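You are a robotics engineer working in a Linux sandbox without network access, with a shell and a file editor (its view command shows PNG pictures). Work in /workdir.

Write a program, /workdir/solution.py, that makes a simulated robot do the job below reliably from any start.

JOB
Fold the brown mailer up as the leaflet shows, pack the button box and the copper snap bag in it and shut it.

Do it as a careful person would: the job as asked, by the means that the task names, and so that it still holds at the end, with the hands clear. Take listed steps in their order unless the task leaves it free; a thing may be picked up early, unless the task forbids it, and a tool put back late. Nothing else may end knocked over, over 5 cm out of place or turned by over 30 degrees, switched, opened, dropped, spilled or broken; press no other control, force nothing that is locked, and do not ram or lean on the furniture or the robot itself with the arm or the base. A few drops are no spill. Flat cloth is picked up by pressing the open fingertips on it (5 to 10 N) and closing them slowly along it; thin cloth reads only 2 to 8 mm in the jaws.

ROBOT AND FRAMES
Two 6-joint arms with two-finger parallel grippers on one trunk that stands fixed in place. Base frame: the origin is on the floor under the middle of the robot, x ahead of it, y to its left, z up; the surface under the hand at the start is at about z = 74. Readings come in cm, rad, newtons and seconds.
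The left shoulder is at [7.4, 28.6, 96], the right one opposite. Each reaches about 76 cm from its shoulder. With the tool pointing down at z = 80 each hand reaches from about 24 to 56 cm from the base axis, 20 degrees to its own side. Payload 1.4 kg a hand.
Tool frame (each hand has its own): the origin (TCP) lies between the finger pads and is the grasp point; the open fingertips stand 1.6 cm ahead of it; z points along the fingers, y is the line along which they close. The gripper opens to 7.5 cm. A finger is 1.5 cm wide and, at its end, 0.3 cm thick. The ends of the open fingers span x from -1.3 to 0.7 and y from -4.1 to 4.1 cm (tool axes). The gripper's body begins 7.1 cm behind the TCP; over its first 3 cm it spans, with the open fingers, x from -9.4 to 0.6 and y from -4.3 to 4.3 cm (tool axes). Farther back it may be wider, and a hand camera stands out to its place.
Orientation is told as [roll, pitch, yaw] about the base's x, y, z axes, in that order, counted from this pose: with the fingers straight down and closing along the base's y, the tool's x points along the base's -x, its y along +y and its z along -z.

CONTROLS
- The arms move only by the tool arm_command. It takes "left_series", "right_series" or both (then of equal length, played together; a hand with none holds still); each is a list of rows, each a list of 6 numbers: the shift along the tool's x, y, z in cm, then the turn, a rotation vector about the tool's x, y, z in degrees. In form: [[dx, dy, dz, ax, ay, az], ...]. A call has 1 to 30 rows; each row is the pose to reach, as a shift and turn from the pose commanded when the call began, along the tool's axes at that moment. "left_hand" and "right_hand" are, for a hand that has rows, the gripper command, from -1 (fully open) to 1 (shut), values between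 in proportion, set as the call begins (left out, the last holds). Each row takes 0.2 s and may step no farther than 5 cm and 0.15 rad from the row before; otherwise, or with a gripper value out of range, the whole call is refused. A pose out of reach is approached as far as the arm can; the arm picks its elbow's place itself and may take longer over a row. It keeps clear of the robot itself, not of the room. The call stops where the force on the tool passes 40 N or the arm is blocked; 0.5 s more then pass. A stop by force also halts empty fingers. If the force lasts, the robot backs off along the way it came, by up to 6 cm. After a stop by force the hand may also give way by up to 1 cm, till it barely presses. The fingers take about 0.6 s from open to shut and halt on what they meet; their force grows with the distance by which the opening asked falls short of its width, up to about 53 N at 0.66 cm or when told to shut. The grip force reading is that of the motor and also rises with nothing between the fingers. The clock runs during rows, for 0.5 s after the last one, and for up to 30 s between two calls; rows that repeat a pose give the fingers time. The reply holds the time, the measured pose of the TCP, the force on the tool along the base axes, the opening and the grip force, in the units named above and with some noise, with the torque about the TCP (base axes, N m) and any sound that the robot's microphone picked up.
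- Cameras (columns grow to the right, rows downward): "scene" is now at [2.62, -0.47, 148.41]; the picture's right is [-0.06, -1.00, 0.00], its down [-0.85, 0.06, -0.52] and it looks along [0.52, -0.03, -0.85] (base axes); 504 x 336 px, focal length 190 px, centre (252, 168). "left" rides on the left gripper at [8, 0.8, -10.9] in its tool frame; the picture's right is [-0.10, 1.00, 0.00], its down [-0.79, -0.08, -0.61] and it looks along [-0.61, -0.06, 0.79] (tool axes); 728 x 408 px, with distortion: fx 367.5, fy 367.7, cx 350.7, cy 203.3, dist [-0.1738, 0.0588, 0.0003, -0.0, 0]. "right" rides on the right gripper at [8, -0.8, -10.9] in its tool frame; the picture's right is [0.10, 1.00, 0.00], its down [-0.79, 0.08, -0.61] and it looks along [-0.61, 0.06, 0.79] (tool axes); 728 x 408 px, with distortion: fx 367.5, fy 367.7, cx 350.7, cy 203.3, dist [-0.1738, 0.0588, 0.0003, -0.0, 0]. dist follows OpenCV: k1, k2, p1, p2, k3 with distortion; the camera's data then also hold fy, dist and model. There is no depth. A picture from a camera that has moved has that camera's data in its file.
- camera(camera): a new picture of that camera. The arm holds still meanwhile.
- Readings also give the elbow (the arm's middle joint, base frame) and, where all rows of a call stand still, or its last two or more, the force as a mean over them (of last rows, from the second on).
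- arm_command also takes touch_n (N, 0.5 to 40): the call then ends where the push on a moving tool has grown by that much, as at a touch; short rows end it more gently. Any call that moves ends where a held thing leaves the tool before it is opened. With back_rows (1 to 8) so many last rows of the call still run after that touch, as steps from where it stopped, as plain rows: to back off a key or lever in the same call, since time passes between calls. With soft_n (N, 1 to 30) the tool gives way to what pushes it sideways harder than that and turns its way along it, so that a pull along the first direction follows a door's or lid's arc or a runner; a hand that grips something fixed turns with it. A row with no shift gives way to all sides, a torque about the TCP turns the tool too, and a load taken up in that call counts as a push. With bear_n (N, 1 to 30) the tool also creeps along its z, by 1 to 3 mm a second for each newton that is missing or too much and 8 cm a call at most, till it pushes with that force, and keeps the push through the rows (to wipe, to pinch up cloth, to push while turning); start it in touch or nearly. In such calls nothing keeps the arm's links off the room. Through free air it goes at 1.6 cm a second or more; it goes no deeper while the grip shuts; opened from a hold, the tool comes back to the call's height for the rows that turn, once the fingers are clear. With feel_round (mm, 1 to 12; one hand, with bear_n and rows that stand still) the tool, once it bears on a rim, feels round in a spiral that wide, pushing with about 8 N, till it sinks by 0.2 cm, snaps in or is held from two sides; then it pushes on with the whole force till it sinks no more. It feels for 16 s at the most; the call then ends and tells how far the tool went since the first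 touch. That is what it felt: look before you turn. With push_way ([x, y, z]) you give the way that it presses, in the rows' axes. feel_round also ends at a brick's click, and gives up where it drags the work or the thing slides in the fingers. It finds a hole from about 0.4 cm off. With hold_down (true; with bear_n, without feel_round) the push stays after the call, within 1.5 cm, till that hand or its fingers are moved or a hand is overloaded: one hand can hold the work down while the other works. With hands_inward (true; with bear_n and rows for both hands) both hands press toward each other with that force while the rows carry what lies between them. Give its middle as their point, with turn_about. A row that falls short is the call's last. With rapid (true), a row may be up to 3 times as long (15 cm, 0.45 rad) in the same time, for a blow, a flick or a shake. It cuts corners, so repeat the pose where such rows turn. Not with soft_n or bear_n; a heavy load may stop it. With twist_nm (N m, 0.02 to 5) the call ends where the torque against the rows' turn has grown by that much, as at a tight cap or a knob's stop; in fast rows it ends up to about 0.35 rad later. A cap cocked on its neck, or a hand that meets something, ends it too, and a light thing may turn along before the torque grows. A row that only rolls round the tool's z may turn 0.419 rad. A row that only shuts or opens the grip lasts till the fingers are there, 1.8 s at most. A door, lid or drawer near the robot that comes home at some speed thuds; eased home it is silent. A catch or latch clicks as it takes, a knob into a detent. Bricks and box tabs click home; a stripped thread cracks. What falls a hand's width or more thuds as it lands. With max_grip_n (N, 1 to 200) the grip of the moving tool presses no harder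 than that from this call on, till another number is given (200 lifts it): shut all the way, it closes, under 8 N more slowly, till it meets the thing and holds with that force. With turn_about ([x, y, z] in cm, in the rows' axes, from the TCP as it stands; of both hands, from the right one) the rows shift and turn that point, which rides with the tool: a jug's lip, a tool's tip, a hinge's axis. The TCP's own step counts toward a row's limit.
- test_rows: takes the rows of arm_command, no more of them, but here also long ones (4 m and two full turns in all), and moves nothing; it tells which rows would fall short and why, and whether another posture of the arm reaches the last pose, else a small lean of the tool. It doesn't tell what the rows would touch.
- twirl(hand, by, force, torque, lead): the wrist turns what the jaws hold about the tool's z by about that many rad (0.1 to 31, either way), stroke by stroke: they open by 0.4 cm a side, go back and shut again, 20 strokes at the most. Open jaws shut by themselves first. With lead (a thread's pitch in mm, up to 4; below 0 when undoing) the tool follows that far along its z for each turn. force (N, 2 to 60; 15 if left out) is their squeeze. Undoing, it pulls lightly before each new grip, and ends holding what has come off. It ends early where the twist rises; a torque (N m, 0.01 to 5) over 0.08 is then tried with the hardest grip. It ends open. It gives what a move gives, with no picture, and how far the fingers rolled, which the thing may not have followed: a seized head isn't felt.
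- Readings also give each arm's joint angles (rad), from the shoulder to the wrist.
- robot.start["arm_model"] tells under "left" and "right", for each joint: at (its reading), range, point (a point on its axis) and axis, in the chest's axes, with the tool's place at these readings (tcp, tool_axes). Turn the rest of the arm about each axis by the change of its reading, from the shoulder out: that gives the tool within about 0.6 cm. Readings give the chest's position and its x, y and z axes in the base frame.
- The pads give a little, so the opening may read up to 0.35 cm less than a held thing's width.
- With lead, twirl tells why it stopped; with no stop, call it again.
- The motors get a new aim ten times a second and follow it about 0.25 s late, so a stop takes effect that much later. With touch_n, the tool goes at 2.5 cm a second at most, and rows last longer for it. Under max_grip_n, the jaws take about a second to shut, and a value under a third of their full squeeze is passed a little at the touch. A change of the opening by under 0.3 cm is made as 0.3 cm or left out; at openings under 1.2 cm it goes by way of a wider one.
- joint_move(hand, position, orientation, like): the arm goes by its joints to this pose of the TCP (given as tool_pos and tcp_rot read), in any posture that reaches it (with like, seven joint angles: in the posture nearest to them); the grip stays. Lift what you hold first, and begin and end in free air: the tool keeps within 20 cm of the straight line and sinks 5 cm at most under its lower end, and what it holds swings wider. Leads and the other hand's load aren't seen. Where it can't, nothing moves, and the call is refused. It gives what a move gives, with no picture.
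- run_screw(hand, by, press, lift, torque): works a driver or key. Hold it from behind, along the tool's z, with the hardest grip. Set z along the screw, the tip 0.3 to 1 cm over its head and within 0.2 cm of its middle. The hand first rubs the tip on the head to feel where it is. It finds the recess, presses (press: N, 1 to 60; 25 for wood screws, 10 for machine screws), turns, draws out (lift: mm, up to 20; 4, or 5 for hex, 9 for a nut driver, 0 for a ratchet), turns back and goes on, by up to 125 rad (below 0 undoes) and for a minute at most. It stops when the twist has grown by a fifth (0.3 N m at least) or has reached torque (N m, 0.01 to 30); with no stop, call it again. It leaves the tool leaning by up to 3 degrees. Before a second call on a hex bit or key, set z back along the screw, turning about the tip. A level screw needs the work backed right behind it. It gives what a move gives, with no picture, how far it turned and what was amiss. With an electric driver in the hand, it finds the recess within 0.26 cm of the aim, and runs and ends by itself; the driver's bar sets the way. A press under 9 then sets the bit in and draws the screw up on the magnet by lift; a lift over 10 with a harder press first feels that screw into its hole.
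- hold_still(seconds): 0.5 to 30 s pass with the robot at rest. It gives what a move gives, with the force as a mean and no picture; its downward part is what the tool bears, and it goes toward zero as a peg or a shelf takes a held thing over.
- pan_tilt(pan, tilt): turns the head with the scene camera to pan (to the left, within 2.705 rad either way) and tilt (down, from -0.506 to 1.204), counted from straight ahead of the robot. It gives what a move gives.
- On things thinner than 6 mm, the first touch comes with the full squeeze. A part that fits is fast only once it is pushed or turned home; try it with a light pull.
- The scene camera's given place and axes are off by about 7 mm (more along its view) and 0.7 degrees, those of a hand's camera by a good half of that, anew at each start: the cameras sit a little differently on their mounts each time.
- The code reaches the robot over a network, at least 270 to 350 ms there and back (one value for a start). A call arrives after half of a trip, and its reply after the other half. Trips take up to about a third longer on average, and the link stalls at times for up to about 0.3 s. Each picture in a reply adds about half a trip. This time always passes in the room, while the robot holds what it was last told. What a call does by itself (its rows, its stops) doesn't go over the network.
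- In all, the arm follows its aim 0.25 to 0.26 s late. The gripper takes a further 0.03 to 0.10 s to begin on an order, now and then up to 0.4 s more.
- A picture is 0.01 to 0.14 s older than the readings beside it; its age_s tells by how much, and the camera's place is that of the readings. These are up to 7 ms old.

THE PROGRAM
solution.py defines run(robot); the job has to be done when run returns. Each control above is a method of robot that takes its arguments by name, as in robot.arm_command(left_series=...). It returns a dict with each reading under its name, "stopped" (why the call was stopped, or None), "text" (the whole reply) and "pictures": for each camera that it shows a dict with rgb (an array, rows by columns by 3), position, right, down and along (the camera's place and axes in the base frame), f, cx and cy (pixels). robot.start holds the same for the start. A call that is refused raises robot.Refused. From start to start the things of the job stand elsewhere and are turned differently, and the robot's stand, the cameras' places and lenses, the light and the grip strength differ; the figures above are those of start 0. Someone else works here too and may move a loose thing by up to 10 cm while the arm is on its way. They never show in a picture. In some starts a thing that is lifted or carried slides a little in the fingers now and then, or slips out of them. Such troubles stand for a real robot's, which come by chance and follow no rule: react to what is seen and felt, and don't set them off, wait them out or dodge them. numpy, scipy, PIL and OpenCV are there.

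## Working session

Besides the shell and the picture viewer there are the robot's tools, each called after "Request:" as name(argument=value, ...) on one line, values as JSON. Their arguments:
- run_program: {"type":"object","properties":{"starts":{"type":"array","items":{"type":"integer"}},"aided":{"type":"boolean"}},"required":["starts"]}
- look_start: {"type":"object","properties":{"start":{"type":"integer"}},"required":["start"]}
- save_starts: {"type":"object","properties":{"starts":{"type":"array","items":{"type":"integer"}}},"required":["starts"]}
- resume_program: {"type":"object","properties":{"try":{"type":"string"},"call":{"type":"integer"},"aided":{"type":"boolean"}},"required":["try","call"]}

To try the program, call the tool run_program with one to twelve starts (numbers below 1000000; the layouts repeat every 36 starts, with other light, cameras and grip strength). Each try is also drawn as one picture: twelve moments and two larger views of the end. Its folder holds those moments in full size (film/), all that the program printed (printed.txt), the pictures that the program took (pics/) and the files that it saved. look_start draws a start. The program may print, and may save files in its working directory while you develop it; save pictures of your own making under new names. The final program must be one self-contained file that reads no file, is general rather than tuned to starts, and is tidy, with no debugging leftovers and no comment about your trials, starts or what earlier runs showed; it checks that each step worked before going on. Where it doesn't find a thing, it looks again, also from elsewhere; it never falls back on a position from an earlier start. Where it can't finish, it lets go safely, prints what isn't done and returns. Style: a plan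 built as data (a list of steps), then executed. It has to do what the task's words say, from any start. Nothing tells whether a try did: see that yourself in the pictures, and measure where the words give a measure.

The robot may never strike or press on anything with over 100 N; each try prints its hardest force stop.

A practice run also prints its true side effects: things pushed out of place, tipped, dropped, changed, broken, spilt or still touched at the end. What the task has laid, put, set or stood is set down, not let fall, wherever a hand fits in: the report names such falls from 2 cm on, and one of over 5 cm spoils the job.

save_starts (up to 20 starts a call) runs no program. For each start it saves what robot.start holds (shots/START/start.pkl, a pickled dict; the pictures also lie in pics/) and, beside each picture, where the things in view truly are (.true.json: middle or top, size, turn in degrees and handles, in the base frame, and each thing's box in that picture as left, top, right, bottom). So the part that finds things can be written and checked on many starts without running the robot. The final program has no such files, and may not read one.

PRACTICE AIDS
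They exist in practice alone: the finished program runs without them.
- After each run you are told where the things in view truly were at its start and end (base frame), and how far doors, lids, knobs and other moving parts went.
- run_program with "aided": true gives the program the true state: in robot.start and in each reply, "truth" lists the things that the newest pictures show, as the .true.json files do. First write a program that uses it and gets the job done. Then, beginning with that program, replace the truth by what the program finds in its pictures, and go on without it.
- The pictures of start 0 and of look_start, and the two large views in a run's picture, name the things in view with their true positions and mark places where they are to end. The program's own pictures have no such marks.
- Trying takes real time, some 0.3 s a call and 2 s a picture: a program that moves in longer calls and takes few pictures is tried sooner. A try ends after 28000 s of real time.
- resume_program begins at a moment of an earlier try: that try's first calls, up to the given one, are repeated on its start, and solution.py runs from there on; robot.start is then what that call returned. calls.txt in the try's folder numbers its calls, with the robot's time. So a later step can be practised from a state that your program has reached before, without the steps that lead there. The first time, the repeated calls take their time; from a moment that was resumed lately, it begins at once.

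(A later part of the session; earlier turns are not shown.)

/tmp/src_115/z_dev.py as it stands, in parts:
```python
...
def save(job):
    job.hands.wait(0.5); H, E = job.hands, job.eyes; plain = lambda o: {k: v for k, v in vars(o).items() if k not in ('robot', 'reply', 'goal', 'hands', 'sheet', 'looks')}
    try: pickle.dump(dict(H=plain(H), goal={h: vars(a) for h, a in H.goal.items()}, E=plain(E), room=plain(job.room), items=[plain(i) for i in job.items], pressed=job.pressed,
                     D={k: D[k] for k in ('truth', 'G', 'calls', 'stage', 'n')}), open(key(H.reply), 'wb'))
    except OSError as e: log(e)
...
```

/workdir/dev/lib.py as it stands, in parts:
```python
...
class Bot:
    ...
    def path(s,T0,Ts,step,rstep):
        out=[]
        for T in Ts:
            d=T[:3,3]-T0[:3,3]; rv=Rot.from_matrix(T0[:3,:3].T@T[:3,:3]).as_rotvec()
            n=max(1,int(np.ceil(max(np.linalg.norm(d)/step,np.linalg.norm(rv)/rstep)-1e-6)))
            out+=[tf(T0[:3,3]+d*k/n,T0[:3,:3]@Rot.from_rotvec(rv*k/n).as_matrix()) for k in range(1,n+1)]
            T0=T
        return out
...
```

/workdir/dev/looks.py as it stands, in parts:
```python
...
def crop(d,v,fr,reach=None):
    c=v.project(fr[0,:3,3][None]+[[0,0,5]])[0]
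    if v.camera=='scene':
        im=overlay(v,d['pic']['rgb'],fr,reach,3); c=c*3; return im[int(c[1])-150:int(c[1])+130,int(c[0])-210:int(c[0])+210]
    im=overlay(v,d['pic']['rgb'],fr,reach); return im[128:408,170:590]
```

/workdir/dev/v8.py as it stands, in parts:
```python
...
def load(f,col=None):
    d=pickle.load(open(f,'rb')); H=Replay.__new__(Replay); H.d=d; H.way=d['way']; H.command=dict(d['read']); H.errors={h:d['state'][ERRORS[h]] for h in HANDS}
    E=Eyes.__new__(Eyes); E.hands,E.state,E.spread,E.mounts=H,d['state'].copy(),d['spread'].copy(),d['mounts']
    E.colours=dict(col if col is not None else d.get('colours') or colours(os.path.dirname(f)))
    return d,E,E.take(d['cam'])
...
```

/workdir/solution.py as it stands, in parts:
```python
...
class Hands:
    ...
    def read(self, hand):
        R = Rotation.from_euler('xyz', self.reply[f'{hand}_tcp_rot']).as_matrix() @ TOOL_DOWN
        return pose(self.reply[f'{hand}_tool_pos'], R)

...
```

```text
truly, at the end (base frame, cm): brown mailer middle [43.7, -0.9, 74.1], turned -90.0 degrees; brown mailer right wall top middle [43.6, -9.4, 80.3], turned to 88.8 degrees (shut 90.0, open 0.0); brown mailer right front ear middle [40.7, -9.4, 77.1], turned to 89.4 degrees (shut 90.0, open 0.0); brown mailer left wall top middle [43.7, 7.6, 80.2], turned to 93.3 degrees (shut 90.0, open 0.0); brown mailer left front ear middle [40.8, 7.6, 77.1], turned to 89.4 degrees (shut 90.0, open 0.0); brown mailer right outer wall middle [43.6, -9.8, 77.2], turned to 89.5 degrees (shut 90.0, open 0.0); brown mailer right inner wall middle [43.6, -9.1, 77.3], turned to 90.5 degrees (shut 90.0, open 0.0); brown mailer right lid wing middle [43.7, -8.2, 77.8], turned to 100.8 degrees (shut 90.0, open 0.0); brown mailer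 left outer wall middle [43.7, 7.9, 77.2], turned to 89.6 degrees (shut 90.0, open 0.0); brown mailer left inner wall middle [43.7, 7.2, 77.2], turned to 86.0 degrees (shut 90.0, open 0.0); brown mailer left lid wing middle [43.9, 6.3, 77.8], turned to 101.0 degrees (shut 90.0, open 0.0); brown mailer front wall middle [38.5, -0.9, 77.2], turned to 89.2 degrees (shut 90.0, open 0.0); brown mailer tuck flap middle [38.8, -0.9, 77.1], turned to 88.1 degrees (shut 90.0, open 0.0); brown mailer lid middle [43.7, -0.9, 80.0], turned to 91.5 degrees (shut 90.0, open 0.0); brown mailer back wall middle [48.8, -1.0, 77.2], turned to 91.2 degrees (shut 90.0, open 0.0); knurled mast rod middle [36.5, -56.0, 81.0], turned -90.0 degrees
truly, parts that move: brown mailer right inner wall turns from 90 (shut) to 0 (open) degrees: -0 at the start, -0 to 119.4 on the way, 90.5 at the end; brown mailer right wall top turns from 90 (shut) to 0 (open) degrees: -0 at the start, -0 to 99.5 on the way, 88.8 at the end; brown mailer right front ear turns from 90 (shut) to 0 (open) degrees: -0 at the start, -27.8 to 145.8 on the way, 89.4 at the end; brown mailer right outer wall turns from 90 (shut) to 0 (open) degrees: -0 at the start, -0 to 90.4 on the way, 89.5 at the end; brown mailer right back ear turns from 90 (shut) to 0 (open) degrees: 0 at the start, -23.9 to 149.3 on the way, 89.4 at the end; brown mailer front wall turns from 90 (shut) to 0 (open) degrees: 0 at the start, 0 to 148.5 on the way, 89.2 at the end; brown mailer back wall turns from 90 (shut) to 0 (open) degrees: -0 at the start, -0 to 146.4 on the way, 91.2 at the end; brown mailer right lid wing turns from 90 (shut) to 0 (open) degrees: 0 at the start, -0.1 to 171.6 on the way, 100.8 at the end
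move the button box out of the way
lay the blank sideways
lift the tuck flap
lift the front wall
fold the front and back walls up
turn the box to face the robot
turn the box to face the robot
turn the box to face the robot
fold the left front ear in
fold the left back ear in
fold the right front ear in
fold the right back ear in
fold the right wall up
roll the right wall in
fold the left wall up
roll the left wall in
pack the button box
pack the copper snap bag
fold the right wing
fold the tuck flap
fold the left wing
shut the lid
press the lid home
The mailer is folded, packed and shut.

start 319: the program ran to its end; ended at 993 s after 394 calls; force stops 1, the hardest at 40 N; side effects: none; picture: runs/116_start319/film.png
truly, at the start (base frame, cm): brown mailer middle [46.1, 10.5, 74.1], turned 17.0 degrees; button box middle [44.4, -37.6, 74.9], turned -140.0 degrees; brown mailer inside top [46.0, 10.9, 74.3], turned 17.0 degrees; copper snap bag middle [41.7, 44.8, 74.9], turned 41.0 degrees; brown mailer left front ear middle [38.2, -0.4, 74.1], turned to -0.0 degrees (shut 90.0, open 0.0); brown mailer left inner wall middle [28.3, 5.0, 74.1], turned to -0.0 degrees (shut 90.0, open 0.0); brown mailer left wall top middle [31.5, 6.0, 74.1], turned to -0.0 degrees (shut 90.0, open 0.0); brown mailer left outer wall middle [34.7, 7.0, 74.1], turned to -0.0 degrees (shut 90.0, open 0.0); brown mailer front wall middle [48.5, 2.7, 74.1], turned to 0.0 degrees (shut 90.0, open 0.0); brown mailer tuck flap middle [39.1, 33.3, 74.1], turned to -0.0 degrees (shut 90.0, open 0.0); brown mailer left back ear middle [33.5, 15.0, 74.1], turned to 0.0 degrees (shut 90.0, open 0.0); brown mailer lid middle [41.3, 26.0, 74.1], turned to -0.0 degrees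 (shut 90.0, open 0.0); brown mailer left lid wing middle [31.8, 23.1, 74.1], turned to 0.0 degrees (shut 90.0, open 0.0); brown mailer back wall middle [43.7, 18.3, 74.1], turned to -0.0 degrees (shut 90.0, open 0.0); brown mailer right front ear middle [58.7, 5.9, 74.1], turned to -0.0 degrees (shut 90.0, open 0.0); brown mailer right lid wing middle [50.8, 28.9, 74.1], turned to 0.0 degrees (shut 90.0, open 0.0)
truly, at the end (base frame, cm): brown mailer middle [42.0, -1.0, 74.1], turned -94.0 degrees; brown mailer right wall top middle [41.4, -9.5, 80.2], turned to 90.5 degrees (shut 90.0, open 0.0); brown mailer right front ear middle [38.4, -9.2, 77.1], turned to 89.4 degrees (shut 90.0, open 0.0); brown mailer right outer wall middle [41.3, -9.8, 77.2], turned to 89.5 degrees (shut 90.0, open 0.0); brown mailer right inner wall middle [41.4, -9.1, 77.3], turned to 88.8 degrees (shut 90.0, open 0.0); brown mailer left wall top middle [42.6, 7.5, 80.3], turned to 89.3 degrees (shut 90.0, open 0.0); brown mailer right lid wing middle [41.6, -8.2, 77.8], turned to 101.1 degrees (shut 90.0, open 0.0); brown mailer left front ear middle [39.6, 7.7, 77.1], turned to 89.4 degrees (shut 90.0, open 0.0); brown mailer left outer wall middle [42.6, 7.9, 77.2], turned to 89.5 degrees (shut 90.0, open 0.0); brown mailer left inner wall middle [42.5, 7.2, 77.3], turned to 90.0 degrees (shut 90.0, open 0.0); brown mailer left lid wing middle [42.6, 6.4, 77.8], turned to 98.5 degrees (shut 90.0, open 0.0); brown mailer front wall middle [36.8, -0.6, 77.2], turned to 89.2 degrees (shut 90.0, open 0.0); brown mailer lid middle [42.0, -1.0, 80.0], turned to 91.5 degrees (shut 90.0, open 0.0); brown mailer tuck flap middle [37.1, -0.6, 77.1], turned to 88.1 degrees (shut 90.0, open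 0.0); brown mailer back wall middle [47.0, -1.3, 77.2], turned to 91.2 degrees (shut 90.0, open 0.0); teal thread cone middle [41.5, -49.2, 79.6], turned 120.0 degrees
truly, parts that move: brown mailer left front ear turns from 90 (shut) to 0 (open) degrees: -0 at the start, -28.3 to 145.4 on the way, 89.4 at the end; brown mailer left inner wall turns from 90 (shut) to 0 (open) degrees: -0 at the start, -0 to 119.5 on the way, 90 at the end; brown mailer left wall top turns from 90 (shut) to 0 (open) degrees: -0 at the start, -0.1 to 99.7 on the way, 89.3 at the end; brown mailer left outer wall turns from 90 (shut) to 0 (open) degrees: -0 at the start, -0 to 90.4 on the way, 89.5 at the end; brown mailer front wall turns from 90 (shut) to 0 (open) degrees: 0 at the start, 0 to 148.7 on the way, 89.2 at the end; brown mailer tuck flap turns from 90 (shut) to 0 (open) degrees: -0 at the start, -0 to 115.6 on the way, 88.1 at the end; brown mailer left back ear turns from 90 (shut) to 0 (open) degrees: 0 at the start, -23.9 to 144.1 on the way, 89.4 at the end; brown mailer lid turns from 90 (shut) to 0 (open) degrees: -0 at the start, -7.6 to 91.5 on the way, 91.5 at the end
move the button box out of the way
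lay the blank sideways
lay the blank sideways
lift the tuck flap
lift the front wall
lift the front wall
fold the front and back walls up
turn the box to face the robot
turn the box to face the robot
fold the left front ear in
fold the left back ear in
fold the right front ear in
fold the right back ear in
fold the right wall up
roll the right wall in
fold the left wall up
roll the left wall in
pack the button box
pack the copper snap bag
fold the right wing
fold the tuck flap
fold the left wing
shut the lid
press the lid home
The mailer is folded, packed and shut.

start 320: the program ran to its end; ended at 1016 s after 408 calls; force stops 0; side effects: none; picture: runs/116_start320/film.png
truly, at the start (base frame, cm): brown mailer middle [44.7, 4.7, 74.1], turned -149.0 degrees; button box middle [45.6, -29.9, 74.9], turned 25.0 degrees; brown mailer inside top [44.9, 4.3, 74.3], turned -149.0 degrees; copper snap bag middle [53.2, 33.9, 74.9], turned 96.0 degrees; brown mailer right front ear middle [31.4, 6.1, 74.1], turned to -0.0 degrees (shut 90.0, open 0.0); brown mailer right inner wall middle [28.8, -4.9, 74.1], turned to -0.0 degrees (shut 90.0, open 0.0); brown mailer right wall top middle [31.6, -3.2, 74.1], turned to -0.0 degrees (shut 90.0, open 0.0); brown mailer front wall middle [40.5, 11.7, 74.1], turned to 0.0 degrees (shut 90.0, open 0.0); brown mailer right back ear middle [39.7, -7.7, 74.1], turned to 0.0 degrees (shut 90.0, open 0.0); brown mailer right outer wall middle [34.5, -1.4, 74.1], turned to -0.0 degrees (shut 90.0, open 0.0); brown mailer right lid wing middle [44.6, -14.4, 74.1], turned to 0.0 degrees (shut 90.0, open 0.0); brown mailer left front ear middle [49.8, 17.1, 74.1], turned to -0.0 degrees (shut 90.0,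 open 0.0); brown mailer back wall middle [49.0, -2.4, 74.1], turned to -0.0 degrees (shut 90.0, open 0.0); brown mailer lid middle [53.1, -9.2, 74.1], turned to -0.0 degrees (shut 90.0, open 0.0); brown mailer left outer wall middle [55.0, 10.8, 74.1], turned to -0.0 degrees (shut 90.0, open 0.0); brown mailer tuck flap middle [57.0, -15.8, 74.1], turned to -0.0 degrees (shut 90.0, open 0.0)
truly, at the end (base frame, cm): brown mailer middle [43.2, -0.4, 74.1], turned -92.0 degrees; brown mailer right wall top middle [42.9, -8.9, 80.3], turned to 83.5 degrees (shut 90.0, open 0.0); brown mailer right front ear middle [39.9, -8.8, 77.1], turned to 89.4 degrees (shut 90.0, open 0.0); brown mailer left wall top middle [43.5, 8.1, 80.3], turned to 87.4 degrees (shut 90.0, open 0.0); brown mailer left front ear middle [40.5, 8.2, 77.1], turned to 89.4 degrees (shut 90.0, open 0.0); brown mailer right outer wall middle [42.9, -9.3, 77.2], turned to 89.6 degrees (shut 90.0, open 0.0); brown mailer right inner wall middle [42.9, -8.6, 77.4], turned to 95.8 degrees (shut 90.0, open 0.0); brown mailer left outer wall middle [43.5, 8.4, 77.2], turned to 89.5 degrees (shut 90.0, open 0.0); brown mailer right lid wing middle [43.0, -7.7, 77.8], turned to 101.2 degrees (shut 90.0, open 0.0); brown mailer left inner wall middle [43.5, 7.7, 77.3], turned to 91.9 degrees (shut 90.0, open 0.0); brown mailer left lid wing middle [43.6, 6.8, 77.8], turned to 100.7 degrees (shut 90.0, open 0.0); brown mailer front wall middle [38.0, -0.2, 77.2], turned to 89.2 degrees (shut 90.0, open 0.0); brown mailer tuck flap middle [38.3, -0.3, 77.1], turned to 88.1 degrees (shut 90.0, open 0.0); brown mailer lid middle [43.2, -0.4, 80.0], turned to 91.5 degrees (shut 90.0, open 0.0); brown mailer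 back wall middle [48.3, -0.6, 77.2], turned to 91.2 degrees (shut 90.0, open 0.0); knurled mast rod middle [36.5, -51.0, 81.0], turned -90.0 degrees
truly, parts that move: brown mailer right front ear turns from 90 (shut) to 0 (open) degrees: -0 at the start, -19.2 to 145.8 on the way, 89.4 at the end; brown mailer right inner wall turns from 90 (shut) to 0 (open) degrees: -0 at the start, -0 to 119.5 on the way, 95.8 at the end; brown mailer right wall top turns from 90 (shut) to 0 (open) degrees: -0 at the start, -0.1 to 95.6 on the way, 83.5 at the end; brown mailer front wall turns from 90 (shut) to 0 (open) degrees: 0 at the start, 0 to 145.2 on the way, 89.2 at the end; brown mailer right back ear turns from 90 (shut) to 0 (open) degrees: 0 at the start, -21.3 to 149.1 on the way, 89.4 at the end; brown mailer right outer wall turns from 90 (shut) to 0 (open) degrees: -0 at the start, -0 to 90.4 on the way, 89.6 at the end; brown mailer right lid wing turns from 90 (shut) to 0 (open) degrees: 0 at the start, -0.1 to 172 on the way, 101.2 at the end; brown mailer left front ear turns from 90 (shut) to 0 (open) degrees: -0 at the start, -19.2 to 145.7 on the way, 89.4 at the end
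move the button box out of the way
lay the blank sideways
lift the tuck flap
lift the tuck flap
lift the front wall
lift the front wall
fold the front and back walls up
turn the box to face the robot
turn the box to face the robot
turn the box to face the robot
fold the left front ear in
fold the left back ear in
fold the right front ear in
fold the right back ear in
fold the right wall up
roll the right wall in
fold the left wall up
roll the left wall in
pack the button box
pack the copper snap bag
fold the right wing
fold the tuck flap
fold the left wing
shut the lid
press the lid home
The mailer is folded, packed and shut.

start 321: the program ran to its end; ended at 1009 s after 405 calls; force stops 1, the hardest at 40 N; side effects: none; picture: runs/116_start321/film.png
truly, at the start (base frame, cm): brown mailer middle [31.8, 10.5, 74.1], turned -69.0 degrees; button box middle [43.2, -35.2, 74.9], turned 154.0 degrees; brown mailer inside top [32.2, 10.7, 74.3], turned -69.0 degrees; copper snap bag middle [48.6, 35.2, 74.9], turned -108.0 degrees; brown mailer right inner wall middle [38.6, -6.8, 74.1], turned to -0.0 degrees (shut 90.0, open 0.0); brown mailer right front ear middle [28.2, -2.4, 74.1], turned to -0.0 degrees (shut 90.0, open 0.0); brown mailer right wall top middle [37.4, -3.7, 74.1], turned to -0.0 degrees (shut 90.0, open 0.0); brown mailer right outer wall middle [36.2, -0.6, 74.1], turned to -0.0 degrees (shut 90.0, open 0.0); brown mailer right back ear middle [43.2, 3.4, 74.1], turned to 0.0 degrees (shut 90.0, open 0.0); brown mailer front wall middle [24.2, 7.6, 74.1], turned to 0.0 degrees (shut 90.0, open 0.0); brown mailer back wall middle [39.5, 13.5, 74.1], turned to -0.0 degrees (shut 90.0, open 0.0); brown mailer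 right lid wing middle [50.6, 7.1, 74.1], turned to 0.0 degrees (shut 90.0, open 0.0); brown mailer left front ear middle [20.4, 17.6, 74.1], turned to -0.0 degrees (shut 90.0, open 0.0); brown mailer left inner wall middle [25.1, 27.8, 74.1], turned to -0.0 degrees (shut 90.0, open 0.0); brown mailer lid middle [47.0, 16.4, 74.1], turned to -0.0 degrees (shut 90.0, open 0.0); brown mailer left outer wall middle [27.5, 21.6, 74.1], turned to -0.0 degrees (shut 90.0, open 0.0)
truly, at the end (base frame, cm): brown mailer middle [43.1, 0.4, 74.1], turned -93.0 degrees; brown mailer left wall top middle [43.5, 8.9, 80.2], turned to 92.0 degrees (shut 90.0, open 0.0); brown mailer left front ear middle [40.6, 9.0, 77.1], turned to 89.4 degrees (shut 90.0, open 0.0); brown mailer right wall top middle [42.7, -8.1, 80.3], turned to 89.2 degrees (shut 90.0, open 0.0); brown mailer right front ear middle [39.7, -8.0, 77.1], turned to 89.4 degrees (shut 90.0, open 0.0); brown mailer left outer wall middle [43.5, 9.2, 77.2], turned to 89.6 degrees (shut 90.0, open 0.0); brown mailer right outer wall middle [42.7, -8.5, 77.2], turned to 89.5 degrees (shut 90.0, open 0.0); brown mailer left inner wall middle [43.5, 8.5, 77.3], turned to 87.3 degrees (shut 90.0, open 0.0); brown mailer left lid wing middle [43.6, 7.8, 77.8], turned to 98.1 degrees (shut 90.0, open 0.0); brown mailer right inner wall middle [42.7, -7.8, 77.3], turned to 90.1 degrees (shut 90.0, open 0.0); brown mailer right lid wing middle [42.9, -6.9, 77.8], turned to 101.1 degrees (shut 90.0, open 0.0); brown mailer front wall middle [37.9, 0.6, 77.2], turned to 89.2 degrees (shut 90.0, open 0.0); brown mailer tuck flap middle [38.2, 0.6, 77.1], turned to 88.1 degrees (shut 90.0, open 0.0); brown mailer lid middle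 [43.1, 0.4, 80.0], turned to 91.5 degrees (shut 90.0, open 0.0); brown mailer back wall middle [48.2, 0.1, 77.2], turned to 91.2 degrees (shut 90.0, open 0.0); teal thread cone middle [36.5, -49.2, 79.6], turned 120.0 degrees
truly, parts that move: brown mailer right inner wall turns from 90 (shut) to 0 (open) degrees: -0 at the start, -0.1 to 119.6 on the way, 90.1 at the end; brown mailer right front ear turns from 90 (shut) to 0 (open) degrees: -0 at the start, -42.7 to 145.8 on the way, 89.4 at the end; brown mailer right wall top turns from 90 (shut) to 0 (open) degrees: -0 at the start, -0 to 99.6 on the way, 89.2 at the end; brown mailer right outer wall turns from 90 (shut) to 0 (open) degrees: -0 at the start, -0 to 90.4 on the way, 89.5 at the end; brown mailer right back ear turns from 90 (shut) to 0 (open) degrees: 0 at the start, -27.8 to 148.3 on the way, 89.4 at the end; brown mailer front wall turns from 90 (shut) to 0 (open) degrees: 0 at the start, 0 to 153.1 on the way, 89.2 at the end; brown mailer back wall turns from 90 (shut) to 0 (open) degrees: -0 at the start, -0.1 to 148.2 on the way, 91.2 at the end; brown mailer right lid wing turns from 90 (shut) to 0 (open) degrees: 0 at the start, -1.4 to 172 on the way, 101.1 at the end
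move the button box out of the way
move the copper snap bag out of the way
lay the blank sideways
lift the tuck flap
lift the front wall
lift the front wall
fold the front and back walls up
turn the box to face the robot
turn the box to face the robot
fold the left front ear in
fold the left back ear in
fold the right front ear in
fold the right back ear in
fold the right wall up
roll the right wall in
fold the left wall up
roll the left wall in
pack the button box
pack the copper snap bag
fold the right wing
fold the tuck flap
fold the left wing
shut the lid
press the lid home
The mailer is folded, packed and shut.

start 322: the program ran to its end; ended at 1034 s after 426 calls; force stops 1, the hardest at 40 N; side effects: none; picture: runs/116_start322/film.png
truly, at the start (base frame, cm): brown mailer middle [52.7, -17.3, 74.1], turned 65.0 degrees; button box middle [40.1, -41.5, 74.9], turned 25.0 degrees; brown mailer inside top [52.4, -17.1, 74.3], turned 65.0 degrees; copper snap bag middle [64.6, 25.2, 74.9], turned 138.0 degrees; brown mailer left lid wing middle [33.8, -19.5, 74.1], turned to 0.0 degrees (shut 90.0, open 0.0); brown mailer left back ear middle [40.9, -23.7, 74.1], turned to 0.0 degrees (shut 90.0, open 0.0); brown mailer left inner wall middle [45.0, -34.2, 74.1], turned to -0.0 degrees (shut 90.0, open 0.0); brown mailer left wall top middle [46.4, -31.2, 74.1], turned to -0.0 degrees (shut 90.0, open 0.0); brown mailer lid middle [38.0, -10.5, 74.1], turned to -0.0 degrees (shut 90.0, open 0.0); brown mailer left outer wall middle [47.8, -28.1, 74.1], turned to -0.0 degrees (shut 90.0, open 0.0); brown mailer tuck flap middle [31.0, -7.3, 74.1], turned to -0.0 degrees (shut 90.0, open 0.0); brown mailer back wall middle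 [45.3, -13.9, 74.1], turned to -0.0 degrees (shut 90.0, open 0.0); brown mailer left front ear middle [55.6, -30.4, 74.1], turned to -0.0 degrees (shut 90.0, open 0.0); brown mailer right lid wing middle [42.1, -1.5, 74.1], turned to 0.0 degrees (shut 90.0, open 0.0); brown mailer right back ear middle [49.9, -4.2, 74.1], turned to 0.0 degrees (shut 90.0, open 0.0); brown mailer front wall middle [60.2, -20.7, 74.1], turned to 0.0 degrees (shut 90.0, open 0.0)
truly, at the end (base frame, cm): brown mailer middle [44.2, 0.4, 74.1], turned -95.0 degrees; brown mailer right wall top middle [43.5, -8.1, 80.3], turned to 88.3 degrees (shut 90.0, open 0.0); brown mailer right front ear middle [40.6, -7.8, 77.1], turned to 89.4 degrees (shut 90.0, open 0.0); brown mailer left front ear middle [42.0, 9.1, 77.1], turned to 89.4 degrees (shut 90.0, open 0.0); brown mailer left wall top middle [44.9, 8.9, 80.3], turned to 86.7 degrees (shut 90.0, open 0.0); brown mailer right outer wall middle [43.5, -8.4, 77.2], turned to 89.5 degrees (shut 90.0, open 0.0); brown mailer right inner wall middle [43.5, -7.7, 77.3], turned to 91.0 degrees (shut 90.0, open 0.0); brown mailer right lid wing middle [43.7, -6.9, 77.8], turned to 101.1 degrees (shut 90.0, open 0.0); brown mailer left outer wall middle [45.0, 9.2, 77.2], turned to 89.6 degrees (shut 90.0, open 0.0); brown mailer left inner wall middle [44.9, 8.5, 77.3], turned to 92.6 degrees (shut 90.0, open 0.0); brown mailer left lid wing middle [45.0, 7.6, 77.8], turned to 101.2 degrees (shut 90.0, open 0.0); brown mailer front wall middle [39.1, 0.8, 77.2], turned to 89.2 degrees (shut 90.0, open 0.0); brown mailer tuck flap middle [39.4, 0.8, 77.1], turned to 88.1 degrees (shut 90.0, open 0.0); brown mailer lid middle [44.3, 0.4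, 80.0], turned to 91.5 degrees (shut 90.0, open 0.0); brown mailer back wall middle [49.3, 0.0, 77.2], turned to 91.2 degrees (shut 90.0, open 0.0)
truly, parts that move: brown mailer left lid wing turns from 90 (shut) to 0 (open) degrees: 0 at the start, -0.7 to 172 on the way, 101.2 at the end; brown mailer left back ear turns from 90 (shut) to 0 (open) degrees: 0 at the start, -21 to 145.6 on the way, 89.4 at the end; brown mailer left inner wall turns from 90 (shut) to 0 (open) degrees: -0 at the start, -0.1 to 119.4 on the way, 92.6 at the end; brown mailer left wall top turns from 90 (shut) to 0 (open) degrees: -0 at the start, -0.1 to 99.7 on the way, 86.7 at the end; brown mailer lid turns from 90 (shut) to 0 (open) degrees: -0 at the start, -7.3 to 91.5 on the way, 91.5 at the end; brown mailer left outer wall turns from 90 (shut) to 0 (open) degrees: -0 at the start, -0.1 to 90.4 on the way, 89.6 at the end; brown mailer tuck flap turns from 90 (shut) to 0 (open) degrees: -0 at the start, -0 to 115.5 on the way, 88.1 at the end; brown mailer back wall turns from 90 (shut) to 0 (open) degrees: -0 at the start, -0.1 to 145.3 on the way, 91.2 at the end
move the button box out of the way
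lay the blank sideways
lay the blank sideways
lift the tuck flap
lift the tuck flap
lift the front wall
lift the front wall
fold the front and back walls up
turn the box to face the robot
turn the box to face the robot
turn the box to face the robot
fold the left front ear in
fold the left back ear in
fold the right front ear in
fold the right back ear in
fold the right wall up
roll the right wall in
fold the left wall up
roll the left wall in
pack the button box
lay the copper snap bag ready
pack the copper snap bag
fold the right wing
fold the tuck flap
fold the left wing
shut the lid
press the lid home
The mailer is folded, packed and shut.
```

```bash
cd /workdir && ls runs/116_start312/film; ls runs/116_start312/pics | grep png | tail -30; ls runs/116_start312/pics | grep -c png; tail -5 runs/116_start312/calls.txt; sed -n 1,60p src/l_plan.py
```

```text
00_0s.png
01_43s.png
02_110s.png
03_160s.png
04_223s.png
05_343s.png
06_495s.png
07_584s.png
08_678s.png
09_772s.png
10_985s.png
11_1055s.png
342_scene.png
343_left.png
344_right.png
346_right.png
348_right.png
361_scene.png
362_left.png
363_right.png
365_left.png
367_left.png
375_left.png
377_left.png
390_scene.png
391_left.png
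392_right.png
407_scene.png
408_left.png
409_right.png
429_scene.png
430_left.png
431_right.png
446_scene.png
447_left.png
448_right.png
459_scene.png
460_left.png
461_right.png
468_scene.png
469_left.png
470_right.png
101
422 1048.8 s arm_command
423 1052.8 s arm_command
424 1053.2 s camera
425 1053.7 s camera
426 1054.3 s camera


# ----------------------------------------------------------------------------------------- the plan

LIFTED, STANDING, UPRIGHT, EAR_IN, SIDE_BENT, WING_IN, TUCK_BENT = 13, 65, 80, 75, 30, 89, 50
TRIES = 6

Step = namedtuple('Step', 'what act done changes')


def make_plan(job):
    """Stages of steps.  In a stage the first step not done is taken, until the last one is done."""
    def past(least, *names):
        return lambda: all(job.folds[name] > least for name in names)

    def either(*tests):
        return lambda: any(test() for test in tests)

    def placing(what, act, goal, shift, turn):
        def done():
            leeway = max(1, job.tries[what] / 2.5)      # what does not get better has to do
            return job.lies_at(goal(job), shift * leeway, turn * leeway)
        return step(what, act, done, {})

    def step(what, act, done, changes=None, *arguments):
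        return Step(what, lambda: act(job, *arguments), done, changes)

    def for_item(what, act, done, item, changes=None):
        return step(what.format(item.name), act, lambda: done(job, item), changes, item)

    def turning(shift, turn):
        placed = placing('turn the box to face the robot', turn_to_face, facing, shift, turn)
        return placed._replace(done=either(placed.done, past(HALF_SHUT, 'lid')))      # a lid half shut bars the grip

    plan = [[*(for_item('move the {} out of the way', move_aside, lies_clear, item) for item in job.items),
             placing('lay the blank sideways', lay_sideways, sideways, 3.5, 12)],
            [placing('lay the blank sideways', lay_sideways, sideways, 4.5, 15),
             step('lift the tuck flap', lift_flap, either(past(LIFTED, 'tuck'), past(25, 'back')),
                  {'tuck': 18}, 'tuck'),
             step('lift the front wall', lift_flap, past(LIFTED, 'front'), {'front': 18}, 'front'),
             step('fold the front and back walls up', raise_front_and_back, past(UPRIGHT, 'front', 'back'),
                  {'front': 88, 'back': 87, **{name: -10 for name in NAMES if 'ear' in name}})]]
    for hand, wall in itertools.product(HANDS, ('front', 'back')):
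        ear = f'{hand} {wall} ear'
        plan.append([turning(2, 4), step(f'fold the {ear} in', fold_ear, past(EAR_IN, ear), {ear: 84}, hand, wall)])
    for hand in HANDS[::-1]:
        outer, top, inner = f'{hand} outer', f'{hand} top', f'{hand} inner'
        plan.append([turning(3, 6),
                     step(f'fold the {hand} wall up', crease_side, past(SIDE_BENT, outer), {outer: 49, top: 49}, hand),
                     step(f'roll the {hand} wall in', roll_side, past(ROLLED, outer),
                          {outer: 90, top: 90, inner: 90}, hand)])
    for item in job.items:
        plan.append([turning(3, 6),
                     for_item('lay the {} ready', move_aside, lies_ready, item),
                     for_item('pack the {}', pack, lambda job, item: item.packed, item, changes={})])
    shut = {'lid': 90, 'tuck': 89}
    plan.append([turning(4.5, 8),
                 step('fold the right wing', fold_wing, past(WING_IN, 'right wing'), {'right wing': 94}, 'right'),
                 step('fold the tuck flap', fold_tuck, either(past(TUCK_BENT, 'tuck'), past(30, 'left wing')),
                      {'tuck': 55}),
```

```bash
cd /workdir && cat > dev/sheet_inside.py <<'EOF'
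import glob, os, json, numpy as np
from PIL import Image, ImageDraw
runs = sorted(glob.glob('runs/115_start*') + glob.glob('runs/116_start*'))
W, H = 210, 200
sheet = Image.new('RGB', (6 * W, 4 * H))
for i, r in enumerate(runs):
    steps = [l for l in open(r + '/printed.txt').read().splitlines() if not l.startswith(' ')]
    k = len(steps) - 1 - max(j for j, l in enumerate(steps) if l.startswith('pack'))
    scenes = sorted(glob.glob(r + '/pics/*_scene.png'))
    p = scenes[-k]
    cam = json.load(open(p[:-4] + '.json'))
    d = np.array([42.5, 0, 77]) - np.array(cam['position'])
    z = d @ cam['along']
    u, v = cam['cx'] + cam['f'] * (d @ cam['right']) / z, cam['cy'] + cam['f'] * (d @ cam['down']) / z
    im = Image.open(p).convert('RGB').crop((int(u - 36), int(v - 40), int(u + 36), int(v + 28))).resize((W, H), Image.LANCZOS)
    im = im.point(lambda x: int(255 * (x / 255) ** 0.7))
    ImageDraw.Draw(im).text((3, 3), r[-3:] + ' ' + os.path.basename(p)[:3], fill=(255, 255, 0))
    sheet.paste(im, ((i % 6) * W, (i // 6) * H))
sheet.save('/tmp/inside24.png')
EOF
python3 dev/sheet_inside.py; for r in runs/115_start* runs/116_start*; do cmp -s $r/solution.py solution.py || echo "differs $r"; done; grep -H "^  " runs/11[56]_start*/printed.txt
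```

```text
runs/115_start302/printed.txt:  the button box is not in the jaws
runs/115_start308/printed.txt:  the button box is not in the jaws
runs/116_start315/printed.txt:  the button box cannot be taken as it lies
```

View /tmp/inside24.png

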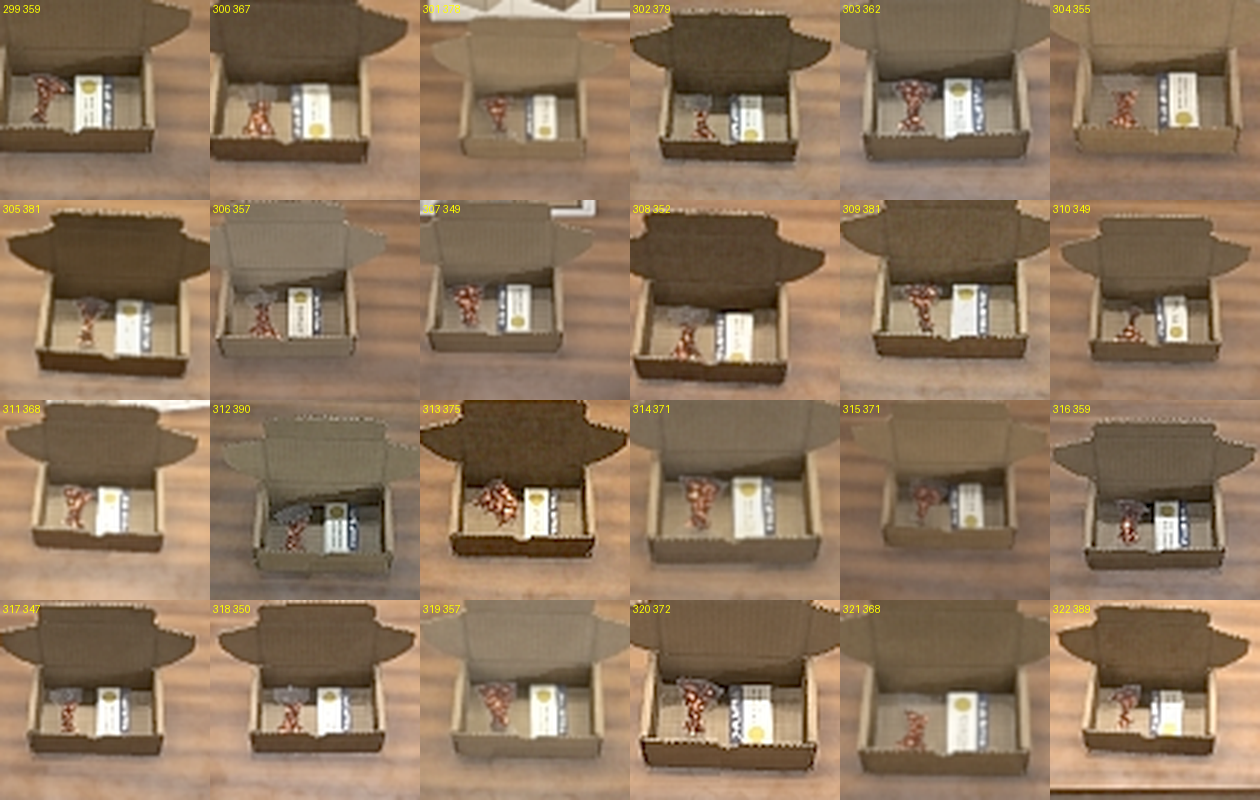

